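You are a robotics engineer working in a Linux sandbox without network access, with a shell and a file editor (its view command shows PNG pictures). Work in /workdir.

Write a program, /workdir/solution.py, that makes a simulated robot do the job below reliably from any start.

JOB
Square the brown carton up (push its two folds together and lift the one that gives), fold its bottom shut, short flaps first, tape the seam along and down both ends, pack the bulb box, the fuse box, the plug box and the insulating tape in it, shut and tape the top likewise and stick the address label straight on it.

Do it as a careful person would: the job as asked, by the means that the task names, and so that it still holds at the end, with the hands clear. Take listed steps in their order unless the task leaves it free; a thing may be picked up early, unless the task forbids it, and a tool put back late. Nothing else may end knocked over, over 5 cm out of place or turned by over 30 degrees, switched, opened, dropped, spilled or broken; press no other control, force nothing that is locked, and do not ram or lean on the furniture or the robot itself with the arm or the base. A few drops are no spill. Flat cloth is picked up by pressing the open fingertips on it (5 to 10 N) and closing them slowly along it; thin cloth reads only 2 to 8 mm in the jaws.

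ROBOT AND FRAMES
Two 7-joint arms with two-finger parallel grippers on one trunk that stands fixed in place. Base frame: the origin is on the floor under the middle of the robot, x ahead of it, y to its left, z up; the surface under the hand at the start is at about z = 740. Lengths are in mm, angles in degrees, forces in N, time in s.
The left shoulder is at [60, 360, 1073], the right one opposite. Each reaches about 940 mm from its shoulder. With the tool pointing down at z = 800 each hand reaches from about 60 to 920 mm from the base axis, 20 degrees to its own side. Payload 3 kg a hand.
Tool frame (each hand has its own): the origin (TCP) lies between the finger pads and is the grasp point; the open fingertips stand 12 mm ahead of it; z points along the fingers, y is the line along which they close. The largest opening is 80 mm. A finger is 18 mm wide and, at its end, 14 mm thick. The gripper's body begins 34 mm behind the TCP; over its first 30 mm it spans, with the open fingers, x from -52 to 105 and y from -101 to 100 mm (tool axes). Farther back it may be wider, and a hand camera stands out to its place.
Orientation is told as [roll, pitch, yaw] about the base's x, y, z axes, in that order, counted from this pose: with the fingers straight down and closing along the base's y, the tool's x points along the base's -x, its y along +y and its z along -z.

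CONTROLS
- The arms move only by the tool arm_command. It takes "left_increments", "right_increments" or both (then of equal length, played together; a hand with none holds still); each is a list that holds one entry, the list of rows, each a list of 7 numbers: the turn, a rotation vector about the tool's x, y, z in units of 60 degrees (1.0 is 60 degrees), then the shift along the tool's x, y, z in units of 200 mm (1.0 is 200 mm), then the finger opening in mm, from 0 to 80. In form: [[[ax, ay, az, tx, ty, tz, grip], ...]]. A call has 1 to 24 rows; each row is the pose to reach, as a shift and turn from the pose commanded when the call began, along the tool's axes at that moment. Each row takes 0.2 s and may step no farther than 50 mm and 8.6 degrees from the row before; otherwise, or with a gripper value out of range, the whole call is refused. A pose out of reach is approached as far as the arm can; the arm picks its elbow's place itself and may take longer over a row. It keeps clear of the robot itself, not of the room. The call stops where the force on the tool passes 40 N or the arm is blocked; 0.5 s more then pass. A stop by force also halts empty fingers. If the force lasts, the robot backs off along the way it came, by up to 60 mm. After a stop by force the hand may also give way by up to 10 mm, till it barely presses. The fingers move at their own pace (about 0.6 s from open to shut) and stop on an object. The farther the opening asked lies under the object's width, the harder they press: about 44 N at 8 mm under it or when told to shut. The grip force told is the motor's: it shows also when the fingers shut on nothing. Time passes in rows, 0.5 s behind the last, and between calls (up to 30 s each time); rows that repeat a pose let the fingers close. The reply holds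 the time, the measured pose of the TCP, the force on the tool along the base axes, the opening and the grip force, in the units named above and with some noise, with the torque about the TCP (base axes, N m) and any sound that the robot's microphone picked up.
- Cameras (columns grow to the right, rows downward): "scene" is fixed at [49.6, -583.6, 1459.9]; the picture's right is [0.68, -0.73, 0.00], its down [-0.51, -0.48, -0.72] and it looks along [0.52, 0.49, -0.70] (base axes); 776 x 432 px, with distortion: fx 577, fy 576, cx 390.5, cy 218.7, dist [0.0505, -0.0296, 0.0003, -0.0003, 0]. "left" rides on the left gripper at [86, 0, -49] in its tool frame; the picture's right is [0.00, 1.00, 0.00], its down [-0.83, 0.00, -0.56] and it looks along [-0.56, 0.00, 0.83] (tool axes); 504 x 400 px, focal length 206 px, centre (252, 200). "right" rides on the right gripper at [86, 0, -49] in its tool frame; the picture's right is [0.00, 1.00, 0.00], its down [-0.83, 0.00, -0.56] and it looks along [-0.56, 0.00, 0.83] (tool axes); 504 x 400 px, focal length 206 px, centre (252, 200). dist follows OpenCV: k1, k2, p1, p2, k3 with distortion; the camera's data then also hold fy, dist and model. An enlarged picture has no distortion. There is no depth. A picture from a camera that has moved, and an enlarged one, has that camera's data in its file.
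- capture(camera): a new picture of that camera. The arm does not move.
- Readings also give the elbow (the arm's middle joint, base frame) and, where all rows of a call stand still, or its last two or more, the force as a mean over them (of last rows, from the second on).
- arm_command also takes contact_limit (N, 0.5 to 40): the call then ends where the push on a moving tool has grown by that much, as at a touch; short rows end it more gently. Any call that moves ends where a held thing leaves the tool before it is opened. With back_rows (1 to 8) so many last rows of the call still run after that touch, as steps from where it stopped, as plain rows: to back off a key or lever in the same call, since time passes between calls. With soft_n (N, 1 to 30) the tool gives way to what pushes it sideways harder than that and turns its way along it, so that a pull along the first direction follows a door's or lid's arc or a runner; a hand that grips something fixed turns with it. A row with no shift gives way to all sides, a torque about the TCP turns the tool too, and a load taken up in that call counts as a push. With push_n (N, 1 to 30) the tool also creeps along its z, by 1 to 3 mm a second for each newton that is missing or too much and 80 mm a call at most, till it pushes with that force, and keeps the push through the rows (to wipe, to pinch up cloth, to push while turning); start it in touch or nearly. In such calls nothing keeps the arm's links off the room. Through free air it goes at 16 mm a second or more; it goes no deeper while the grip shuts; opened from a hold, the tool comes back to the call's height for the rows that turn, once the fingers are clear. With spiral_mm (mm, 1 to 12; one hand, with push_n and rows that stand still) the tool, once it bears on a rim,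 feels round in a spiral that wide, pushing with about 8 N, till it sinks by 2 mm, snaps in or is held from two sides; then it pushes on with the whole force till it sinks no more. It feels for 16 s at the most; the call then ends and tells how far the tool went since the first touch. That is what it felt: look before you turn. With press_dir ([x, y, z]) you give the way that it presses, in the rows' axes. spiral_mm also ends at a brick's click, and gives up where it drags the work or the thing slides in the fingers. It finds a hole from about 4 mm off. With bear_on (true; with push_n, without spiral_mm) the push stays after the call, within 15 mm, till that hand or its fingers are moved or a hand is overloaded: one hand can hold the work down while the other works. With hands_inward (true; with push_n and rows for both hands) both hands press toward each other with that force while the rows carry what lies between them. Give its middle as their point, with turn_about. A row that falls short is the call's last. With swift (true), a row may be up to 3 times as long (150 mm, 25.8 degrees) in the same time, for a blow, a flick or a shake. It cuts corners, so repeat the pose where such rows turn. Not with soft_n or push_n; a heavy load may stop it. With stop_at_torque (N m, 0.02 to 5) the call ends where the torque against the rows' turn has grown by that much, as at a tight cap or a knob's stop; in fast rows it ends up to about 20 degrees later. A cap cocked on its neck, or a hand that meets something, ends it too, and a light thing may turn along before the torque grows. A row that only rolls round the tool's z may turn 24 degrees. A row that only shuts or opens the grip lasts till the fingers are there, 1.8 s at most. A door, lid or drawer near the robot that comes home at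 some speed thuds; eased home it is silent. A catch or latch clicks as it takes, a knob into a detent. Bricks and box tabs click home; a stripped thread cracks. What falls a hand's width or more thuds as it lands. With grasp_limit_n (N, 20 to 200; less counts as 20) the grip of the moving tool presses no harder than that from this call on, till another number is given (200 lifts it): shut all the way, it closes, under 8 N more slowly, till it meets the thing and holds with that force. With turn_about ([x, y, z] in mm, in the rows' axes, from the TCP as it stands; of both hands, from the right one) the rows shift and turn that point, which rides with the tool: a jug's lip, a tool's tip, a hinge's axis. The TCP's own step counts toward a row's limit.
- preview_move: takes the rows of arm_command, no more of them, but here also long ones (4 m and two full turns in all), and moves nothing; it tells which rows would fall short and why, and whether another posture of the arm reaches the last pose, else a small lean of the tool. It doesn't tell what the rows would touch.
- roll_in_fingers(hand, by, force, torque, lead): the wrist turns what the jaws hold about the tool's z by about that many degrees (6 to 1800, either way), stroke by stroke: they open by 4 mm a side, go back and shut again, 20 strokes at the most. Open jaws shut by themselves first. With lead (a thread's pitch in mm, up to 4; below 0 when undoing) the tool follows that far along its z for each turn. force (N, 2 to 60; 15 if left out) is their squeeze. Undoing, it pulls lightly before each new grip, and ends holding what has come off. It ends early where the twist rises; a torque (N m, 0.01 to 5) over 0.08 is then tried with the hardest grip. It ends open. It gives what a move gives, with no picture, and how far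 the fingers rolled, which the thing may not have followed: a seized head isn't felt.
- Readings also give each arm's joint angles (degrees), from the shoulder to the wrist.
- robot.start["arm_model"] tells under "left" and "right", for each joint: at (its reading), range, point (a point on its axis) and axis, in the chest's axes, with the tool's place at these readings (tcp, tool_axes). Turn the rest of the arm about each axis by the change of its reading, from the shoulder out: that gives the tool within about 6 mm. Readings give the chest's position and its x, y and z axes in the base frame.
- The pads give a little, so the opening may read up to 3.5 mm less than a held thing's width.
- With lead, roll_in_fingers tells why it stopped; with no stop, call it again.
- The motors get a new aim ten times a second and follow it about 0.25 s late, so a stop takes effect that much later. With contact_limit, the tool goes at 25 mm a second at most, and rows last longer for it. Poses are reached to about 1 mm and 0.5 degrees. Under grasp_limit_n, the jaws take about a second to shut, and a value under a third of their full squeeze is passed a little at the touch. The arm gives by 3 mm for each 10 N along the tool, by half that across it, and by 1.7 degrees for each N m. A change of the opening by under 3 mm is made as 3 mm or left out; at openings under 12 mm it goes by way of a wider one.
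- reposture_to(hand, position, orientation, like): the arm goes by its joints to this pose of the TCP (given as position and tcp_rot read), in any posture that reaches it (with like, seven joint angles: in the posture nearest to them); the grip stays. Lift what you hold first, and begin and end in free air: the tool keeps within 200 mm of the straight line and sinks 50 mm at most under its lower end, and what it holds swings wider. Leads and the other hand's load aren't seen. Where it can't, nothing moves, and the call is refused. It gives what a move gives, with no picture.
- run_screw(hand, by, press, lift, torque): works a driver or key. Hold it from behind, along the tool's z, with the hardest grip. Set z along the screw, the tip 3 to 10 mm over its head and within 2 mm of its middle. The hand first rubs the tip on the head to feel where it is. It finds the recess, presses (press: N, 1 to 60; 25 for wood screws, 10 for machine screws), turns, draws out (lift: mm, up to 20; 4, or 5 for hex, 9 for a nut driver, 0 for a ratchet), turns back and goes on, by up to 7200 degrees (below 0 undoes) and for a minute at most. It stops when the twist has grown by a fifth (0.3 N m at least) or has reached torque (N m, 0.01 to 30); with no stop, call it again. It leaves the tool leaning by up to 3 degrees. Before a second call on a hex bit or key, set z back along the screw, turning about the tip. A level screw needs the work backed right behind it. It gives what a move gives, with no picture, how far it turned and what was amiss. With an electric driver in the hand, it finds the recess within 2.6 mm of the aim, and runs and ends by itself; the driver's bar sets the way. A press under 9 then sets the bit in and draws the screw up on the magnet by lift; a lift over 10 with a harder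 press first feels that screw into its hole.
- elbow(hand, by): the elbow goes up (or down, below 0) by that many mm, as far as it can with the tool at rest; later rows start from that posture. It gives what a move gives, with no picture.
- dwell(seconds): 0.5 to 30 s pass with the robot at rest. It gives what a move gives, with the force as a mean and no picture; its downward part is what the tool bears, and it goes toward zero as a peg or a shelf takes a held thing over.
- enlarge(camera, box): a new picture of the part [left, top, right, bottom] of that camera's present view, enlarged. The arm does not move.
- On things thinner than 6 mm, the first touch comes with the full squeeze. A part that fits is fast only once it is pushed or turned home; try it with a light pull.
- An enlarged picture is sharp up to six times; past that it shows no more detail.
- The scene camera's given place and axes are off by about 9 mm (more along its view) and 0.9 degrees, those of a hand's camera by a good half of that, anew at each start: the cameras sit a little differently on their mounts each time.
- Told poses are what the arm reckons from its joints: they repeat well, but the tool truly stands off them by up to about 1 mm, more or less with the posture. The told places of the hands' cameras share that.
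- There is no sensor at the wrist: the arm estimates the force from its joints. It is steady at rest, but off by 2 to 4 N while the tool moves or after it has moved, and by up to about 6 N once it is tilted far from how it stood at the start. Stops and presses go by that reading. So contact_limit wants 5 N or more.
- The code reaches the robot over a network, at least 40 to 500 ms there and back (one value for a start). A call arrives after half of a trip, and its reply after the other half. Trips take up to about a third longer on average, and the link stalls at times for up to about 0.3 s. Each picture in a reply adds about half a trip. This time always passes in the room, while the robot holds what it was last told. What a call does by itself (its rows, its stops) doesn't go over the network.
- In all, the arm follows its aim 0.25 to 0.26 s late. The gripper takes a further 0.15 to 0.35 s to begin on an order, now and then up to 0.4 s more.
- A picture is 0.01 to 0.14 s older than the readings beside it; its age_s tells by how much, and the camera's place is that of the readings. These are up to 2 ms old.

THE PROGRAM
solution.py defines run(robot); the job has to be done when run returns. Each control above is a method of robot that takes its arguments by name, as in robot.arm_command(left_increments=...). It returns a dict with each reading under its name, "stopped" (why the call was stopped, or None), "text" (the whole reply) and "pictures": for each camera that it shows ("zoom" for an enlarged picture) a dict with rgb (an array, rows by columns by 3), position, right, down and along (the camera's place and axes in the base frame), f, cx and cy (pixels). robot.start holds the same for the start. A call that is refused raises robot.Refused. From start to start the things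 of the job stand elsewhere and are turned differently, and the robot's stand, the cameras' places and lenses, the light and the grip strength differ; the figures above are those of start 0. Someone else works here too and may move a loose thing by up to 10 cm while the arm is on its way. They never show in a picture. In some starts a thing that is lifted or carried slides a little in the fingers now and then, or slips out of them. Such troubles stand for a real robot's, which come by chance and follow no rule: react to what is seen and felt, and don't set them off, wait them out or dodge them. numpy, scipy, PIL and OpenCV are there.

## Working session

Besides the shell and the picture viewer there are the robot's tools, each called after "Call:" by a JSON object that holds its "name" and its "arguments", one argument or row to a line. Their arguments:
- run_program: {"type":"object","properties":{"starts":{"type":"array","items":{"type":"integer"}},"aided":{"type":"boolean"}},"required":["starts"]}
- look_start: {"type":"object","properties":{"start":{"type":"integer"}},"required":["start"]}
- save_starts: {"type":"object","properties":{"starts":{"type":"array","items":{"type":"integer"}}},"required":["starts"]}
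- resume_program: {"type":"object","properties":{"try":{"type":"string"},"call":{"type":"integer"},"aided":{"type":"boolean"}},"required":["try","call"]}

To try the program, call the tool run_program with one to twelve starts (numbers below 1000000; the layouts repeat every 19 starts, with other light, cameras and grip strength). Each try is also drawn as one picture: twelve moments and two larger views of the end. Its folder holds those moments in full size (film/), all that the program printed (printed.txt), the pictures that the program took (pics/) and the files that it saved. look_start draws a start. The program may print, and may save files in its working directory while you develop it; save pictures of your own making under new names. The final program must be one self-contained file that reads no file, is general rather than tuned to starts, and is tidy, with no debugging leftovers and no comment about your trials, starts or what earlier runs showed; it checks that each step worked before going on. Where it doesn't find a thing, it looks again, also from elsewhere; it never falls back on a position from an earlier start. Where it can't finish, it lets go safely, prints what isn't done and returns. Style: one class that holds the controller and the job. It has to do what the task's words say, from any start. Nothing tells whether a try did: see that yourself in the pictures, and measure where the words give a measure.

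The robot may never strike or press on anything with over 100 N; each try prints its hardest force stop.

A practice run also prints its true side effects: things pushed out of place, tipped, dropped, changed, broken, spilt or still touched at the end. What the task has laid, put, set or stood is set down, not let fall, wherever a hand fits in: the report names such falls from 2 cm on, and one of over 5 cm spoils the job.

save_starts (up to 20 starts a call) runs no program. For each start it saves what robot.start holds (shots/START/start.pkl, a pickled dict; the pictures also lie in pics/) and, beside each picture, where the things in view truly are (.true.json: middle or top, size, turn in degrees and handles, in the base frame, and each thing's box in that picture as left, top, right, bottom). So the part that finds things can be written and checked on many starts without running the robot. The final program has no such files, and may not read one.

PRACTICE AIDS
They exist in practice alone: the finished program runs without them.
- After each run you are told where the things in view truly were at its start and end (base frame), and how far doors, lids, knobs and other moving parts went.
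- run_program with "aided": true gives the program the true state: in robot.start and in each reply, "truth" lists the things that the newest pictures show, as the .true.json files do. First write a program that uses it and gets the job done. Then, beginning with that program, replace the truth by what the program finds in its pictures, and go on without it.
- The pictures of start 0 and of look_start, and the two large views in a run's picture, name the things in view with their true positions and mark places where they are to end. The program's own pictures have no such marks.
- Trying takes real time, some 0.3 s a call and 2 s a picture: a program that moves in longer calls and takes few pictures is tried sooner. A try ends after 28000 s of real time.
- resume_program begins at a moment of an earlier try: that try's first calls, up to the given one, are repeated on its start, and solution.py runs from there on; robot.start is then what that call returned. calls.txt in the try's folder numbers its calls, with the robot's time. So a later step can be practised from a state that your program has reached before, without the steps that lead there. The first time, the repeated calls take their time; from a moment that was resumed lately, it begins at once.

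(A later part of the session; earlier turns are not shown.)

```bash
cd /workdir; cat src/c_vision.py src/c2_find.py
```

```text
    # ------------------------------------------------------------------ seeing

    @staticmethod
    def view_from(hand, picture, opening):
        """A picture with what the search needs: smoothed pixels, chroma and the hand's own fingers."""
        rgb = cv2.GaussianBlur(picture['rgb'].astype(np.float32), (0, 0), 0.8)
        logs = np.log(cv2.GaussianBlur(rgb, (0, 0), 0.8) + 4)
        eye = vec(*picture['position'])
        axes = np.column_stack([picture['right'], picture['down'], picture['along']])
        tool = axes @ CAMERA_AXES.T
        fingers = [solid((0, k * (opening / 2 + 14), -14), (13, 18, 29)) for k in (-1, 1)]
        fingers.append(solid((0, 0, -60), (26, 110, 30)))
        return {'hand': hand, 'rgb': rgb, 'chroma': logs[..., [0, 2]] - logs[..., [1]], 'likeness': {},
                'position': eye, 'axes': axes, 'f': picture['f'], 'centre': vec(picture['cx'], picture['cy']) - 0.5,
                'fingers': moved(fingers, eye - tool @ CAMERA_AT, tool)}

    def camera(self, view, mounts=None):
        """The camera's place and axes, corrected for how it sits on its mount."""
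        mount = (mounts or self.mounts)[view['hand']]
        return (view['position'] + view['axes'] @ mount[:3],
                view['axes'] @ Rotation.from_rotvec(np.radians(mount[3:])).as_matrix())

    def project(self, view, points, mounts=None):
        eye, axes = self.camera(view, mounts)
        local = (points - eye) @ axes
        depth = local[..., 2:]
        return view['centre'] + view['f'] * local[..., :2] / np.where(depth > 20, depth, 1e-3)

    @staticmethod
    def sample(image, pixels, outside=0.0):
        flat = np.clip(pixels, -1e4, 1e4).reshape(-1, pixels.shape[-2], 2).astype(np.float32)
        parts = [cv2.remap(image, flat[i:i + 30000], None, cv2.INTER_LINEAR, borderValue=(outside,) * 3)
                 for i in range(0, len(flat), 30000)]
        return np.concatenate(parts).reshape(pixels.shape[:-1] + image.shape[2:])

    def likeness(self, view, colour):
        """How much each pixel looks like the colour, from 0 to 1; nan where the fingers hide it."""
        if colour not in view['likeness']:
            red, blue, red_spread, blue_spread = COLOURS[colour]
            off = ((view['chroma'] - (red, blue)) / (red_spread, blue_spread)) ** 2
            like = np.exp(-0.25 * off.sum(-1) ** 2 / 2).astype(np.float32)
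            if colour == 'white':
                level = view['rgb'].mean(-1)
                like *= np.clip(level / np.percentile(level, 97) * 3 - 1, 0, 1)
            for finger in view['fingers'][:2]:
                hull = cv2.convexHull(np.clip(self.project(view, corners_of([finger])), -1e4, 1e4).astype(np.int32))
                cv2.fillConvexPoly(like, hull, float('nan'))
            view['likeness'][colour] = like
        return view['likeness'][colour]

    def colour_score(self, views, spots, places):
        """For each place, how well the spots (colour, weight, points of a shape) match the views."""
        places = np.asarray(places, float)
        c, s = cos(places[:, 2:]), sin(places[:, 2:])
        score = np.zeros(len(places))
        for colour, weight, points in spots:
            x, y, z = points.T
            world = np.stack([places[:, :1] + c * x - s * y, places[:, 1:2] + s * x + c * y, TABLE + z + 0 * c], -1)
            seen = np.concatenate([self.sample(self.likeness(view, colour), self.project(view, world), np.nan)
                                   for view in views], 1)
            score += weight * np.nansum(seen, 1) / (np.isfinite(seen).sum(1) + 0.15 * len(points))
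        return score

    @staticmethod
    def spots_of(shape):
        """Points on a shape that show its colours and, for a plain shape, points around it that must not."""
        rng, spots = np.random.default_rng(0), []
        colours = sorted({s[3] for s in shape if s[3]})
        for colour in colours:
            parts = [s for s in shape if s[3] == colour]
            points = []
            for centre, axes, half, _, sides in parts:
                local = rng.uniform(-1, 1, (max(60 // len(parts), 10), 3))
                if half.min() > 5:
                    local[:, :2] *= 0.85 / np.linalg.norm(local[:, :2], np.inf if sides == 4 else 2, 1, True)
                    local[:, 2] = 1
                else:
                    local = np.sign(local) * np.abs(local) ** 0.4 * (0.93 if sides == 4 else 0.65)
                points.append(centre + local * half @ axes.T)
            spots.append((colour, 1 / len(colours), np.vstack(points)))
        if len(shape) < 3:
            centre, axes, half, colour, sides = shape[0]
            ring = np.array([heading(turn) for turn in range(0, 360, 12)])
            ring /= np.linalg.norm(ring, np.inf if sides == 4 else 2, 1, True)
            order = [1, 2, 0] if half.argmin() == 0 else [0, 1, 2]
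            spots.append((colour, -0.6, centre + ring * (half[order] + 14) @ axes[:, order].T))
        return spots

    def search(self, views, shape, middle, reach, turn, step, others=(), count=3):
        """The few best places of a shape by its colours, within reach and turn of a place."""
        spots = self.spots_of(shape)
        radius = max(np.linalg.norm(points[:, :2], axis=1).max() for _, _, points in spots)
        steps = vec(step, step, min(np.degrees(step / radius), 30))

        def grid(centre, spans, pitch):
            lines = [c + p * np.arange(-(span // p), span // p + 1) for c, span, p in zip(centre, spans, pitch)]
            return np.array(list(itertools.product(*lines)))

        places = grid(middle, (*np.broadcast_to(reach, 2), turn), steps)
        places = places[gaps(np.column_stack([places[:, :2], np.full(len(places), TABLE + 25)]), others) > 8]
        scores = np.concatenate([self.colour_score(views, spots, places[i:i + 5000])
                                 for i in range(0, len(places), 5000)])
        found = []
        for _ in range(count):
            best = places[scores.argmax()]
            near = grid(best, steps * (1, 1, turn > 0), steps / 3.01)
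            fine = self.colour_score(views, spots, near)
            found.append((fine.max(), near[fine.argmax()]))
            scores[(np.abs(places - best) < 2.5 * steps).all(1)] = -1
        return [(score, place) for score, place in found if score > 0.6 * max(s for s, _ in found)]

    def outline(self, view, solids, others, mounts=None):
        """Points on the visible outlines of the coloured solids: owner, own coordinates, image normal."""
        eye, camera_axes = self.camera(view, mounts)
        owners, spots, tangents = [], [], []
        for index, (centre, axes, half, colour, sides) in enumerate(solids):
            if colour is None:
                continue
            seen_from = (eye - centre) @ axes / half
            corners, normals = prism(sides)
            front = normals @ seen_from[:2] > 1
            edges = [((*corners[i], -1), (*corners[i], 1)) for i in range(sides) if front[i] != front[i - 1]]
            edges += [((*corners[i], z), (*corners[(i + 1) % sides], z))
                      for z in (-1, 1) for i in range(sides) if front[i] != (z * seen_from[2] > 1)]
            scale = view['f'] / max(np.linalg.norm(eye - centre), 100)
            for start, end in np.array(edges).reshape(-1, 2, 3):
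                tangent = axes @ ((end - start) * half)
                length = np.linalg.norm(tangent)
                number = min(int(length * scale / 6 + 0.7), 40) if length > 5 else 0
                for share in (np.arange(number) + 0.5) / max(number, 1):
                    owners.append(index)
                    spots.append(start + share * (end - start))
                    tangents.append(tangent)
        owners, spots = np.array(owners, int), np.array(spots).reshape(-1, 3)
        points = self.on_solids(solids, owners, spots)
        outward = np.cross(points - eye, np.array(tangents).reshape(-1, 3))
        inward = np.array([solids[i][0] for i in owners]).reshape(-1, 3) - points
        outward *= -np.sign((outward * inward).sum(1, keepdims=True)) / np.linalg.norm(outward, axis=1, keepdims=True)
        distance = np.linalg.norm(points - eye, axis=1, keepdims=True)
        beside = points + outward * np.maximum(distance * 2.5 / view['f'], 2.5)
        free = ray_depths(eye, beside, solids).min(1) > 1 + 8 / distance[:, 0]
        free &= ray_depths(eye, points, list(others) + view['fingers']).min(1) > 1
        free &= (ray_depths(eye, points, solids) > 1 - 2 / distance).all(1)
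        pixels = self.project(view, points, mounts)
        free &= ((pixels > 4) & (pixels < vec(*view['rgb'].shape[1::-1]) - 5)).all(1)
        normals = (outward @ camera_axes)[free, :2]
        return owners[free], spots[free], normals / np.linalg.norm(normals, axis=1, keepdims=True)

    @staticmethod
    def on_solids(solids, owners, spots):
        centres, axes, halves = stacked(solids)
        return centres[owners] + np.einsum('nij,nj->ni', axes[owners], spots * halves[owners])

    def edge_peaks(self, view, pixels, normals, colours, reach):
        """Offsets along the normals, and strengths, of the picture's edges near outline points."""
        offsets = np.arange(-reach - 2, reach + 3.0)
        line = pixels[:, None] + normals[:, None] * offsets[:, None]
        across = (normals @ ((0, 1), (-1, 0)))[:, None]
        profile = sum(self.sample(view['rgb'], line + k * across, np.nan) for k in (-2, 0, 2)) / 3
        slope = np.nan_to_num(np.linalg.norm(profile[:, 2:] - profile[:, :-2], axis=-1))
        before, here, after = slope[:, :-2], slope[:, 1:-1], slope[:, 2:]
        peak = (here > before) & (here >= after)
        where = offsets[2:-2] + 0.5 * (before - after) / np.where(peak, before - 2 * here + after, -1) * peak
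        contrast = (here / (np.nan_to_num(profile[:, 2:-2].mean(-1)) + 25)) ** 2
        inside = np.zeros(here.shape)
        for colour in set(colours):
            mine = colours == colour
            inside[mine] = self.sample(self.likeness(view, colour), line[mine, 2:-2] - 4 * normals[mine, None])
        return where, peak * contrast / (contrast + 0.012) * (0.3 + 0.7 * np.nan_to_num(inside))

    def fit(self, views, build, start, spread, others=(), reaches=(12, 6, 3)):
        """Adjusts the parameters of build(parameters) -> (solids, mounts) until its outlines lie on edges.
        Returns them, and for each solid how many outline points are visible and how many lie on an edge."""
        start, spread = np.array(start, float), np.array(spread, float)
        now = start.copy()
        for reach in reaches:
            solids, mounts = build(now)
            nudged = [build(now + 0.05 * step) for step in np.eye(len(now))]
            rows = []
            for view in views:
                owners, spots, normals = self.outline(view, solids, others, mounts)
                if len(owners):
                    pixels = self.project(view, self.on_solids(solids, owners, spots), mounts)
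                    shifts = [self.project(view, self.on_solids(s, owners, spots), m) - pixels for s, m in nudged]
                    colours = np.array([solids[i][3] for i in owners])
                    rows.append((owners, np.einsum('kni,ni->nk', np.array(shifts) / 0.05, normals),
                                 *self.edge_peaks(view, pixels, normals, colours, reach)))
            if not rows:
                return now, np.zeros(len(solids)), np.zeros(len(solids))
            owners, slopes, where, strength = (np.concatenate(part) for part in zip(*rows))
            change = np.zeros(len(now))
            for width in np.geomspace(reach / 2, reach / 4, 8):
                miss = where - (slopes @ change)[:, None]
                pull = strength * np.exp(-0.5 * (miss / width) ** 2)
                pull /= pull.sum(1, keepdims=True) + 0.15
                weight = 0.25 / width ** 2
                normal = weight * slopes.T @ (slopes * pull.sum(1, keepdims=True)) + np.diag(spread ** -2)
                change = np.linalg.solve(normal, weight * slopes.T @ (pull * where).sum(1)
                                         + (start - now) / spread ** 2)
            now += change
        on_edge = (np.minimum(strength / 0.25, 1) * (np.abs(where - (slopes @ change)[:, None]) < 1.5)).max(1)
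        return now, np.bincount(owners, minlength=len(solids)), np.bincount(owners, on_edge, len(solids))

    def locate(self, views, shape, middle, reach, turn, step, others=()):
        """The place of a rigid shape, or None if the views don't show it."""
        best = (0.0, None)
        for _, place in self.search(views, shape, middle, reach, turn, step, others):
            place, seen, good = self.fit(views, lambda p: (placed(shape, p), None), place,
                                         (step, step, 15 if turn else 1e-3), others)
            colour = self.colour_score(views, self.spots_of(shape), [place])[0]
            support = good.sum() / (seen.sum() + 5)
            if colour > 0.2 and support > 0.3 and colour * support > best[0]:
                best = (colour * support, place)
        self.quality = best[0]
        return best[1]

    # ------------------------------------------------------------------ finding things

    @staticmethod
    def camera_pose(target, distance, azimuth, elevation):
        along = heading(azimuth) * cos(elevation) - UP * sin(elevation)
        axes = axes_from(along, np.cross(along, heading(azimuth + 90))) @ CAMERA_AXES.T
        return touching(vec(*target) - distance * along, axes, CAMERA_AT, 80)

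    def look(self, hand, solids=None, margin=45):
        """A view from where the hand is: all of it, or enlarged to the solids and a margin round them."""
        if solids is None:
            return self.view_from(hand, self.robot.capture(camera=hand)['pictures'][hand], self.opening(hand))
        position, axes = self.pose(hand)
        lens = self.lens[hand]
        centre = vec(lens['cx'], lens['cy'])
        local = (corners_of(solids) - position - axes @ CAMERA_AT) @ axes @ CAMERA_AXES
        around = np.vstack([local + (margin, margin, 0), local - (margin, margin, 0)])
        pixels = np.clip(centre + lens['f'] * around[:, :2] / np.maximum(around[:, 2:], 30), 0, 2 * centre)
        half = centre * np.clip((np.ptp(pixels, axis=0) / (2 * centre)).max(), 0.2, 0.99)
        middle = np.clip((pixels.min(0) + pixels.max(0)) / 2, half + 0.5, 2 * centre - half - 0.5)
        reply = self.robot.enlarge(camera=hand, box=[*(middle - half).tolist(), *(middle + half).tolist()])
        return self.view_from(hand, reply['pictures']['zoom'], self.opening(hand))

    def shape_of(self, name):
        if name == 'carton':
            return carton_shape(self.stance, self.skew, self.flaps)
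        if name in GOODS:
            return goods_shape(name, self.sizes[name])
        return {'tape gun': gun_shape, 'label': label_shape, 'leaflet': leaflet_shape}[name]()

    def note(self, name, place):
        """Records where a thing is, and what the arms have to keep clear of there."""
        shape = self.shape_of(name)
        if name == 'carton':
            low, high = corners_of(shape).min(0), corners_of(shape).max(0)
            shape = [solid((low + high) / 2, (high - low) / 2)]
        elif name == 'leaflet':
            shape += [solid((260, 610, 160), (300, 400, 160)), solid((290, -610, 45), (300, 400, 45)),
                      solid((330, 0, 400), (100, 1000, 400))]
        self.places[name] = vec(*place)
        self.things[name] = placed(shape, place)

    def survey(self):
        """Looks the desk over with both hands, finds the things and how the cameras sit on their mounts."""
        self.things = {'unknown': [solid((600, 0, 820), (400, 900, 80)), solid((950, 0, 900), (280, 900, 150))]}
        self.play([{hand: [(self.aim[hand][0] + vec(-100, 0, 70), FINGERS_DOWN, 80)] for hand in HANDS}])
        tour = [('right', (480, -270, 740), 470, 0, 85), ('right', (520, -520, 760), 420, 10, 85),
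                ('right', (650, -270, 780), 460, 55, 56), ('right', (700, -270, 800), 470, 0, 50),
                ('right', (650, -270, 780), 460, -55, 56), ('left', (450, 20, 740), 470, 0, 85),
                ('left', (620, -50, 780), 460, 35, 56), ('left', (700, -120, 800), 470, -30, 50),
                ('left', (580, -130, 780), 460, -90, 56)]
        spare = [('left', (520, 220, 740), 470, 0, 80), ('right', (560, -100, 740), 470, 30, 75),
                 ('right', (420, -450, 740), 470, -20, 80)]
        views = []
        for stops in (tour, spare):
            for hand, target, *way in stops:
                self.perform([{hand: [self.camera_pose(target, *way)]}])
                views += [self.look(hand), self.look(hand, [solid(target, ORIGIN)], 0.48 * way[0])]
            missing = self.find_things(views)
            if not missing:
                break
        else:
            raise RuntimeError('cannot find the ' + ' or the '.join(missing))
        del self.things['unknown']
        for hand, name in (('right', 'tape gun'), ('left', 'bulb box')):
            target = (self.places[name] + self.places['carton']) / 2 * (1, 1, 0) + TABLE * UP
            self.perform([{hand: [self.camera_pose(target, 240, 0, 75)]}])
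            views.append(self.look(hand))
        self.calibrate(views, list(self.places))
        self.desk = self.desk_edge(views[0])

    def find_things(self, views):
        """Finds the things roughly, sets the cameras right by them, and finds them again.  Gives what is missing."""
        areas = {'leaflet': ((780, -200, 0), (250, 300), 25, 25), 'tape gun': ((500, -350, 0), (280, 400), 180, 22),
                 'carton': ((500, -150, -90), (280, 400), 90, 25), 'label': ((600, 50, 0), (300, 400), 90, 16)}
        areas.update({name: ((520, 50, 0), (320, 430), 0 if 'tape' in name else 90, 13) for name in GOODS})
        wide = views[::2]
        steep = [view for view in wide if view['axes'][2, 2] < -0.95]
        known = []
        for name, area in areas.items():
            found = self.search(wide if name == 'leaflet' else steep, self.shape_of(name), *area, known)
            self.note(name, max(found, key=lambda hit: hit[0])[1])
            known += placed(self.shape_of(name), self.places[name]) * (name != 'carton')
        self.calibrate(views, ['carton', 'tape gun', 'label', 'bulb box', 'fuse box', 'insulating tape'])
        missing = []
        for name, (_, _, turn, step) in areas.items():
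            others = [part for other in areas if other != name
                      for part in placed(self.shape_of(other), self.places[other])]
            place = self.locate(views, self.shape_of(name), self.places[name], (2 * step, 8 * step)
                                if name == 'leaflet' else 2 * step, turn if name in GOODS else 15, step, others)
            if place is None:
                missing.append(name)
            else:
                self.note(name, place)
        if 'carton' not in missing:
            self.note('carton', self.short_wall_left(steep, self.places['carton']))
        return missing

    def calibrate(self, views, names):
        """Fits the cameras' mounts and the places of the named things to the views, all together."""
        shapes = [self.shape_of(name) for name in names]

        def build(values):
            solids = [part for shape, place in zip(shapes, values[12:].reshape(-1, 3)) for part in placed(shape, place)]
            return solids, {'left': values[:6], 'right': values[6:12]}

        start = np.concatenate([self.mounts[hand] for hand in HANDS] + [self.places[name] for name in names])
        values = self.fit(views, build, start, [4, 4, 7, 0.4, 0.4, 0.4] * 2 + [15, 15, 8] * len(names),
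                          reaches=(16, 12, 8, 5, 3, 3))[0]
        self.mounts = build(values)[1]
        for name, place in zip(names, values[12:].reshape(-1, 3)):
            self.note(name, place)

    def short_wall_left(self, views, place):
        """The flat carton's place, turned so that its dark slits lie where the shape has them."""
        def darkness(yaw):
            lines = [solid((x, y, 10), ORIGIN) for x in np.arange(-47, -26.0) for y in (-110, -90, -70, 70, 90, 110)]
            points = next(stacked(placed(lines, (*place[:2], yaw))))
            levels = np.array([self.sample(view['rgb'], self.project(view, points)[None])[0].sum(1) for view in views])
            levels = levels.reshape(len(views), -1, 6)
            return np.mean(1 - (levels.min(1) + 1) / (np.median(levels, 1) + 1))

        return vec(*place[:2], wrap(max((place[2], place[2] + 180), key=darkness)))

    def desk_edge(self, view):
        """How far ahead of the robot the desk begins."""
        xs = np.arange(180, 600.0, 3)
        ys = np.linspace(self.places['tape gun'][1], self.places['label'][1], 40)
        points = np.array([[(x, y, TABLE) for x in xs] for y in ys])
        wood = np.nan_to_num(self.sample(self.likeness(view, 'wood'), self.project(view, points))) > 0.3
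        runs = cv2.erode(wood.astype(np.uint8), np.ones((1, 5), np.uint8), anchor=(0, 0))
        return np.percentile(xs[runs.argmax(1)][runs.any(1)], 35)

    def find_near(self, hand, name):
        """Looks for a loose thing from where the hand is.  Gives how far it lies from where it was noted."""
        shape, before = self.shape_of(name), self.places[name]
        others = self.obstacles(name)
        turn = 0 if name == 'insulating tape' else 20
        place = self.locate([self.look(hand, placed(shape, before), 30)], shape, before, 14, turn, 7, others)
        if place is None:
            return None
        self.note(name, place)
        return np.linalg.norm((place - before) * (1, 1, 0.7))

    def find_again(self, name):
        """Looks for a loose thing that is not where it was, from above and then from round about."""
        shape, before = self.shape_of(name), self.places[name]
        hand = 'right' if before[1] < -50 else 'left'
        views = []
        for azimuth, elevation, reach in ((0, 85, 130), (-50 * SIDE[hand], 65, 250), (40 * SIDE[hand], 65, 400)):
            self.perform([{hand: [self.camera_pose((*before[:2], TABLE), 420, azimuth, elevation)]}])
            views += [self.look(hand), self.look(hand, placed(shape, before), 110)]
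            place = self.locate(views, shape, before, reach, 0 if name == 'insulating tape' else 180,
                                12 if name in GOODS else 20, self.obstacles(name))
            if place is not None:
                return self.note(name, place)
        raise RuntimeError('cannot find the ' + name)

    def see_carton(self, stance=None, place=None, skew=None, flaps=None):
        """Looks at the carton from both sides and measures it, starting from what is expected."""
        self.expect(stance, place, skew, flaps)
        x, y, _ = self.places['carton']
        target = UP * (self.things['carton'][0][0][2] + 10)
        distance, elevation = (440, 62) if self.skew > 60 else (400, 55)
        legs = [{'left': [self.camera_pose(target, distance, -62, elevation)],
                 'right': [self.camera_pose(target, distance, 58, elevation)]}]
        places = [(x, y, turn) for turn in (0, -15, 15, -30, 30)]
        costs = self.rate(legs, places, but=())[0] + (0, 1, 1, 2, 2)
        for index in costs.argsort()[:3]:
            self.perform(at_place(legs, places[index]))
            for reach, turn in ((30, 10), (140, 45)):
                shape = placed(self.shape_of('carton'), self.places['carton'])
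                if self.measure_carton([self.look(hand, shape, reach + 10) for hand in HANDS], reach, turn):
                    return
        raise RuntimeError('cannot find the carton')

    def expect(self, stance=None, place=None, skew=None, flaps=None):
        self.stance = stance or self.stance
        self.skew = self.skew if skew is None else skew
        self.flaps = self.flaps if flaps is None else vec(*flaps)
        self.note('carton', self.places['carton'] if place is None else place)

    def measure_carton(self, views, reach, turn):
        """Fits the carton's place, its skew and its upper flaps to the views."""
        def build(values):
            return placed(carton_shape(self.stance, values[3], values[4:]), values[:3]), None

        others = self.obstacles('carton')
        flat = self.skew > 80
        spread = (15, 15, 8, 0.01 if flat else 4, *[0.01 if flat else 10] * 4)
        best = (0.0, None)
        for _, place in self.search(views, self.shape_of('carton'), self.places['carton'], reach, turn, 12):
            values, seen, good = self.fit(views, build, [*place, self.skew, *self.flaps], spread, others,
                                          (14, 9, 5, 3))
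            best = max(best, (good.sum() / (seen.sum() + 20), values), key=lambda hit: hit[0])
        self.quality = best[0]
        if best[0] < 0.55:
            return False
        self.expect(None, best[1][:3], best[1][3], best[1][4:])
        return True
```

```bash
cd /workdir; sed -n 1,300p src/d_job.py
```

```text
    # ------------------------------------------------------------------ where to work

    def frame_of(self, across):
        """The carton's place, with the yaw of the way ahead: along its length, or across it."""
        x, y, yaw = self.places['carton']
        return vec(x, y, wrap(yaw + 90 * across, 180))

    def station(self, outline, depth, works, arriving=None, gap=(25, 4)):
        """The best place for the carton.  There its outline is clear of other things, it has so much depth of
        desk on the robot's side, and the arms can do the works: legs laid out round the origin, or functions
        that rate places.  The function arriving rates the way to one place."""
        here = self.places['carton']
        xs = np.arange(self.desk + depth - 10, self.places['leaflet'][0] - 80, 15)
        ys = self.places['leaflet'][1] + np.arange(-240, 241, 24)
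        places = np.array([*itertools.product(xs, ys, (-10, 0, 10, 20, 30)), self.frame_of(True), self.frame_of(False)])
        points = np.array([outline @ yawed(place[2]).T for place in places]) + places[:, None] * (1, 1, 0)
        costs = (penalty(gaps(points + (TABLE + 12) * UP, self.obstacles('carton')).min(1), *gap)
                 + penalty(places[:, 0] - self.desk - depth, 15, -15) + NO_GO * (np.abs(places[:, 2]) > 50)
                 + 0.01 * np.linalg.norm(places[:, :2] - here[:2], axis=1) + 0.02 * np.abs(places[:, 2]))
        for work in works:
            fit = costs < min(NO_GO, costs.min() + 40)
            costs[~fit] += NO_GO
            if fit.any():
                costs[fit] += work(places[fit]) if callable(work) else self.rate(work, places[fit])[0]
        least, best = NO_GO, None
        for index in costs.argsort()[:60]:
            if costs[index] > least - 4:
                break
            cost = costs[index] + (arriving(places[index]) if arriving else 0)
            if cost < least:
                least, best = cost, places[index]
        self.cost = least
        if best is None:
            raise RuntimeError('no room on the desk')
        return best

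    def cost_of(self, legs, but=('carton',)):
        return self.rate(legs, [ORIGIN], 40, but=but)[0][0]

    @staticmethod
    def circle(radius):
        return np.array([radius * heading(turn) for turn in range(0, 360, 15)] + [ORIGIN])

    @staticmethod
    def rectangle(ahead, aside):
        shares = np.linspace(-1, 1, 11)
        return np.array([(ahead * a, aside * b, 0) for a in shares for b in shares])

    # ------------------------------------------------------------------ squaring

    @staticmethod
    def fold_pose(hand, opened, lift, lean, force, slide):
        """The fingers' sides on one fold of the lying carton.  Its walls are opened by an angle, its long
        lower wall is lifted by another, and the corner that it stands on has slid so far to the right."""
        corner = vec(0, -35 - slide, TABLE + 3.2)
        folds = {'left': corner + 2 * HALF_LENGTH * vec(0, cos(lift), sin(lift)),
                 'right': corner + 2 * HALF_WIDTH * vec(0, -cos(opened - lift), sin(opened - lift))}
        axes = leaning(hand, lean[hand == 'right']) @ yawed(90 * SIDE[hand])
        squeeze = SIDE[hand] * unit(folds['right'] - folds['left']) * force / 2.75
        spot = vec(-8.7 - 3.3 * min(1, 1.3 * sin(min(opened, 90))), 0, 9.5 if hand == 'left' else 5)
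        return touching(folds[hand] + squeeze, axes, spot, 40)

    def squaring(self):
        """Push the two folds together and lift the one that gives, past square, for the card springs back."""
        def over(hand, height):
            return shifted(self.fold_pose(hand, 2, 0, (0, 0), -14, 0), height * UP)

        def away(hand, aside, height):
            return shifted(self.fold_pose(hand, 90, 11, (38, 0), -4, 145), vec(0, SIDE[hand] * aside, height))

        def arc(rows, step, wait=0):
            return both(self.fold_pose, rows, step=step, turn=4, wait=wait)

        return [both(over, [(140,), (0,)], step=25), both(self.fold_pose, [(2, 0, (0, 0), 31, 0)], step=3),
                arc([(4, 0, (0, 0), 31, 0), (7, 0, (0, 0), 28, 0), (10, 0, (0, 0), 22, 0), (15, 1, (0, 0), 14, 0),
                     (20, 2, (0, 0), 8, 0)], 4),
                arc([(30, 5, (3, 0), 5, 10), (50, 12, (10, 0), 2, 40), (70, 22, (18, 0), 2, 70),
                     (90, 32, (26, 0), 1, 100), (110, 38, (35, 0), 1, 120), (120, 40, (40, 0), 1, 130),
                     (133, 47, (47, 7), 1, 130)], 8, 20),
                arc([(120, 40, (40, 0), 1, 130), (100, 28, (40, 0), 0, 140), (90, 20, (38, 0), 0, 145)], 8, 15),
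                arc([(90, 11, (38, 0), 0, 145)], 5),
                both(away, [(0, 0), (16, 3)], step=4), both(away, [(30, 60), (45, 170)], step=20)]

    def dragging(self, start, end):
        """Slide the flat carton under the fingertips of both hands."""
        across = heading(90 - (start[2] + end[2]) / 2)
        flat = placed(self.shape_of('carton'), (0, 0, -90))

        def press(hand, place, height, apart, nearer):
            spot = np.clip(SIDE[hand] * apart * across + nearer * np.cross(UP, across), (-100, -160, 0), (100, 160, 0))
            spot += TABLE * UP
            top = 50 - 50 * ray_depths(spot + 50 * UP, spot + vec(20, 0, 0) * [[-1], [0], [1]], flat).min()
            return touching(place * (1, 1, 0) + yawed(place[2]) @ spot + (top + height) * UP,
                            yawed(-90 * SIDE[hand]) @ FINGERS_DOWN @ about(LEFT, 4), vec(0, 0, 12.5), 12)

        def legs(*spread):
            return [both(press, [(start, 130, *spread), (start, 15, *spread)]),
                    both(press, [(start, -3.5, *spread)], step=4, hold=1),
                    both(press, [(place, -3.5, *spread) for place in np.linspace(start, end, 7)], step=12),
                    both(press, [(end, 15, *spread)], step=6), both(press, [(end, 130, *spread)])]

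        return min((legs(apart, nearer) for apart in (140, 115) for nearer in (0, 55)), key=self.cost_of)

    def room_to_slide(self, starts, ends):
        """The flat carton's least gap from other things and from the desk's edge, on straight ways."""
        places = np.linspace(*np.broadcast_arrays(starts, ends), 10)
        x, y, _ = self.rectangle(126, 187).T
        c, s = cos(places[..., 2:]), sin(places[..., 2:])
        points = np.stack([places[..., :1] + c * x - s * y, places[..., 1:2] + s * x + c * y, TABLE + 6 + 0 * c * x], -1)
        return np.minimum(gaps(points, self.obstacles('carton')).min(-1), places[..., 0] - self.desk - 50).min(0)

    def next_slide(self, here, goal):
        """Where to slide the flat carton first on a free way to the goal; None if there is no such way."""
        needed = min(self.room_to_slide(here, here) - 2, 6)
        if self.room_to_slide(here, goal) < needed:
            vias = (here + goal) / 2 + np.random.default_rng(3).normal(size=(400, 3)) * (45, 60, 25)
            vias = vias[self.room_to_slide(here, vias) > needed]
            rooms = self.room_to_slide(vias, goal)
            if not (rooms > needed).any():
                return None
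            goal = vias[(np.minimum(rooms, 20) - 0.02 * np.abs(vias - goal).sum(1) - NO_GO * (rooms < needed)).argmax()]
        return here + (goal - here) / np.ceil(abs(goal[2] - here[2]) / 50 + 1e-6)

    def square_up(self):
        works = [self.squaring(), at_place(self.standing_up(ORIGIN, ORIGIN)[:2], (0, -70, 0))]
        for _ in range(8):
            here = vec(*self.places['carton'][:2], wrap(self.places['carton'][2] + 90))

            def sliding(place):
                if np.abs(place - here).max() < 1:
                    return 0
                end = self.next_slide(here, place)
                return NO_GO if end is None else 8 + 5 * (np.abs(end - place).max() > 1)

            goal = self.station(self.rectangle(126, 187), 85, works, sliding, (8, -8))
            if np.abs(goal - here).max() < 1:
                break
            end = self.next_slide(here, goal)
            self.perform(self.dragging(here, end))
            self.see_carton(place=end - (0, 0, 90))
        else:
            raise RuntimeError('the flat carton does not slide')
        self.perform(at_place(self.squaring(), here))
        self.see_carton('lying', here + yawed(here[2]) @ vec(0, -70, 0) - (0, 0, 90), 0)
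        if abs(self.skew) > 12:
            raise RuntimeError('the carton did not stay square')

    # ------------------------------------------------------------------ turning the carton

    @staticmethod
    def pad_pose(hand, place, level, half, lean, tilt, offset):
        """The edge of the outer finger's pad on a side wall; the offset from the middle tilts with the hand."""
        turn = yawed(place[2]) @ about(LEFT, tilt)
        point = vec(place[0], place[1], level) + turn @ (offset + SIDE[hand] * half * LEFT)
        return touching(point, turn @ leaning(hand, lean), vec(0, SIDE[hand] * 40, 12), 80)

    def standing_up(self, start, end):
        """Take the lying carton by its end walls and stand it on its far flaps."""
        low, high = MIDDLE_LEVEL['lying'], MIDDLE_LEVEL['inverted']
        grip = HALF_LENGTH - 0.5

        def pads(hand, place, level, half, tilt):
            return self.pad_pose(hand, place, level, half, 40, tilt, about(LEFT, 15) @ UP * 47)

        swing = [(start + share * (end - start), TABLE + (low - TABLE) * cos(90 * share)
                  + (high - TABLE) * sin(90 * share) + (22 if share < 1 else 10), grip, 90 * share - 15)
                 for share in np.linspace(0, 1, 10)]
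        return [both(pads, [(start, low + 100, 130, -15), (start, low, 130, -15)]),
                both(pads, [(start, low, grip, -15)], step=4, hold=2), both(pads, swing, step=20, turn=5),
                both(pads, [(end, high, grip, 75)], step=4, hold=1), both(pads, [(end, high, 126, 75)], step=5),
                both(pads, [(end, high + 150, 135, 75), (end, high + 170, 145, 55)])]

    def stand_up(self):
        start = self.frame_of(True)
        end = self.station(self.circle(140), 85, [self.short_folding('inverted'), self.standing_up(ORIGIN, ORIGIN)[3:]],
                           lambda place: self.cost_of(self.standing_up(start, place)))
        self.perform(self.standing_up(start, end))
        self.see_carton('inverted', end - (0, 0, 90), 0, (0, 0, 0, 0))

    def tipping(self, start, end, second):
        """Take the carton by its long walls and tip it a quarter turn toward the robot."""
        before, after = (MIDDLE_LEVEL[stance] for stance in (('inverted', 'on end'), ('on end', 'upright'))[second])
        contact, grip, lift, rise = (((0, 0, 34), 73.5, 10, 0), ((25, 0, 95.5), 70, 15, 45))[second]

        def pads(hand, place, level, half, tilt):
            return self.pad_pose(hand, place, level, half, 55, tilt, about(LEFT, -55) @ contact)

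        ahead = heading(end[2])
        swing = [(start + share * (end + 25 * second * ahead - start), TABLE + (before - TABLE) * cos(90 * share)
                  + (after - TABLE) * sin(90 * share) + lift + rise * share + 3.5 * second * share, grip, 55 - 90 * share)
                 for share in np.linspace(0, 1, 13)]
        return [both(pads, [(start, before + 90, 105, 55), (start, before, 97, 55)]),
                both(pads, [(start, before, grip, 55)], step=4, hold=2), both(pads, swing, step=20, turn=5),
                both(pads, [(end + 5 * second * ahead, after + 10 + 18 * second, grip, -35),
                            (end, after + 3.5 * second, grip, -35)], step=5, hold=1),
                both(pads, [(end, after + 3.5 * second, 94, -35)], step=5),
                both(pads, [(end - 25 * ahead, after + 35, 115, -35), (end + 20 * ahead, after + 130 + 60 * second, 145, -5)])]

    def turn_over(self):
        """Two quarter turns bring the taped bottom down."""
        start = self.frame_of(False)
        end = self.station(self.rectangle(150, 85), 70,
                           [self.tipping(ORIGIN, ORIGIN, 0)[3:], self.tipping(ORIGIN, ORIGIN, 1)[:3]],
                           lambda place: self.cost_of(self.tipping(start, place, 0)))
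        self.perform(self.tipping(start, end, 0))
        self.see_carton('on end', end + (0, 0, 180), 0, (0, 0, 0, 0))
        start = self.frame_of(False)
        end = self.station(self.circle(140), 110,
                           [self.tipping(ORIGIN, ORIGIN, 1)[3:], self.spreading(), self.packing_costs],
                           lambda place: self.cost_of(self.tipping(start, place, 1)))
        self.perform(self.tipping(start, end, 1))
        self.see_carton('upright', end, 0, (0, 0, 0, 0))

    def carrying(self, hand, side, flip, end):
        """Pinch one upright long flap and carry the carton along the desk to a place."""
        start = self.places['carton']
        spot = vec(0, side * (HALF_WIDTH + CARD / 2 - 55 * sin(self.flaps[1 + side])),
                   MIDDLE_LEVEL[self.stance] + LONG_WALL + 55)

        def pinch(share, height, opening):
            place = start + share * (end - start)
            return (vec(place[0], place[1], height) + yawed(place[2]) @ spot,
                    yawed(place[2] + flip) @ FINGERS_DOWN, opening)

        return [{hand: [pinch(0, 80, 40), pinch(0, 0, 40)], 'step': 20}, {hand: [pinch(0, 0, 0)], 'hold': 4},
                {hand: [pinch(share, 2, 0) for share in np.linspace(0, 1, 11)] + [pinch(1, 0, 0)], 'step': 12, 'turn': 4},
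                {hand: [pinch(1, 0, 40)], 'hold': 3}, {hand: [pinch(1, 80, 40)], 'step': 25}]

    def carry_to(self, frame, across):
        """Turns the carton and sets it at a station, with its length along the way ahead or across it."""
        yaw = self.places['carton'][2]
        turn = wrap(frame[2] + 90 * across - yaw, 180)
        ends = [vec(*frame[:2], yaw + change) for change in (turn, turn - 180 * np.sign(turn))]
        plans = [(self.carrying(hand, side, flip, end), end)
                 for hand, side, flip, end in itertools.product(HANDS, (-1, 1), (0, 180), ends) if abs(end[2] - yaw) < 135]
        legs, end = min(plans, key=lambda plan: self.rate(plan[0], [ORIGIN], 30)[0][0] + 0.02 * abs(plan[1][2] - yaw))
        self.perform(legs)
        self.see_carton(place=end)

    # ------------------------------------------------------------------ flaps

    @staticmethod
    def flap_pose(hand, stance, long, angle, radius, lean, gap=0, hook=False):
        """The inner fingertip on the flap at the hand's side: on its outside, or hooked behind it."""
        k = SIDE[hand]
        hinge = vec(0, k * ((HALF_WIDTH if long else HALF_LENGTH) + CARD / 2),
                    MIDDLE_LEVEL[stance] + (LONG_WALL if long else SHORT_WALL))
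        tip, outside = vec(0, -k * sin(angle), cos(angle)), vec(0, k * cos(angle), sin(angle))
        edge = 52 if angle + lean < 90 and not hook else 40
        return touching(hinge + radius * tip + outside * (CARD / 2 + gap) * (-1 if hook else 1),
                        leaning(hand, lean), vec(0, -k * edge, 12), 80)

    def short_folding(self, stance):
        """Both short flaps, pressed well past level and held there, so that they spring back to level."""
        def tips(hand, *row):
            return self.flap_pose(hand, stance, False, *row)

        return [both(tips, [(0, 140, 30, 25), (0, 50, 30, 18)], step=25),
                both(tips, [(angle, 50, 30 - angle / 6) for angle in range(0, 91, 10)], step=8),
                both(tips, [(angle, 48 - (angle - 90) * 0.15, 15) for angle in range(100, 151, 10)], step=12, wait=15),
                both(tips, [(angle, 45, 15) for angle in range(140, 64, -15)], step=12),
                both(tips, [(50, 50, 20), (10, 150, 30)], step=25)]

    def long_folding(self, stance):
        def tips(hand, *row):
            return self.flap_pose(hand, stance, True, *row)

        return [both(tips, [(0, 150, 42, 25), (0, 52, 42, 18)]),
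                both(tips, [(angle, 52 - angle / 9, 42) for angle in range(0, 91, 10)], step=8, wait=12),
                both(tips, [(75, 45, 42), (60, 48, 42), (45, 50, 42, 5), (20, 150, 42, 20)], step=15)]

    def spreading(self):
        """Bend the long flaps outward, to make room for the hand."""
        def hooks(hand, *row):
            return self.flap_pose(hand, 'upright', True, *row, hook=True)

        return [both(hooks, [(0, 150, 22, 12), (0, 56, 22, 12)], step=25),
                both(hooks, [(-angle, 56, 22 - angle / 8) for angle in range(10, 91, 10)], step=8, wait=12),
                both(hooks, [(-60, 56, 11), (-35, 56, 11, 5), (-15, 150, 11)], step=15)]

    def raising(self):
        """Bring the long flaps back upright."""
        def tips(hand, *row):
            return self.flap_pose(hand, 'upright', True, *row)

        return [both(tips, [(-35, 170, 35, 20), (-50, 100, 35, 20), (-50, 62, 35, 14)], step=20),
                both(tips, [(angle, 60, 35) for angle in (-40, -30, -20, -10, 0, 10, 17)], step=8, hold=10),
                both(tips, [(-10, 60, 35, 5), (-15, 150, 35, 10)], step=15)]

    def fold_shut(self):
        """Short flaps first, then the long ones, at the place where the seam will be taped."""
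        if self.stance == 'upright':
            self.carry_to(self.station(self.circle(140), 85, [self.short_folding('upright')]), True)
        for _ in range(3):
            self.perform(at_place(self.short_folding(self.stance), self.frame_of(True)))
            self.see_carton(flaps=(self.flaps[0], 90, self.flaps[2], 90))
            if min(self.flaps[1::2]) > 83:
                break
        else:
            raise RuntimeError('the short flaps do not stay down')
```

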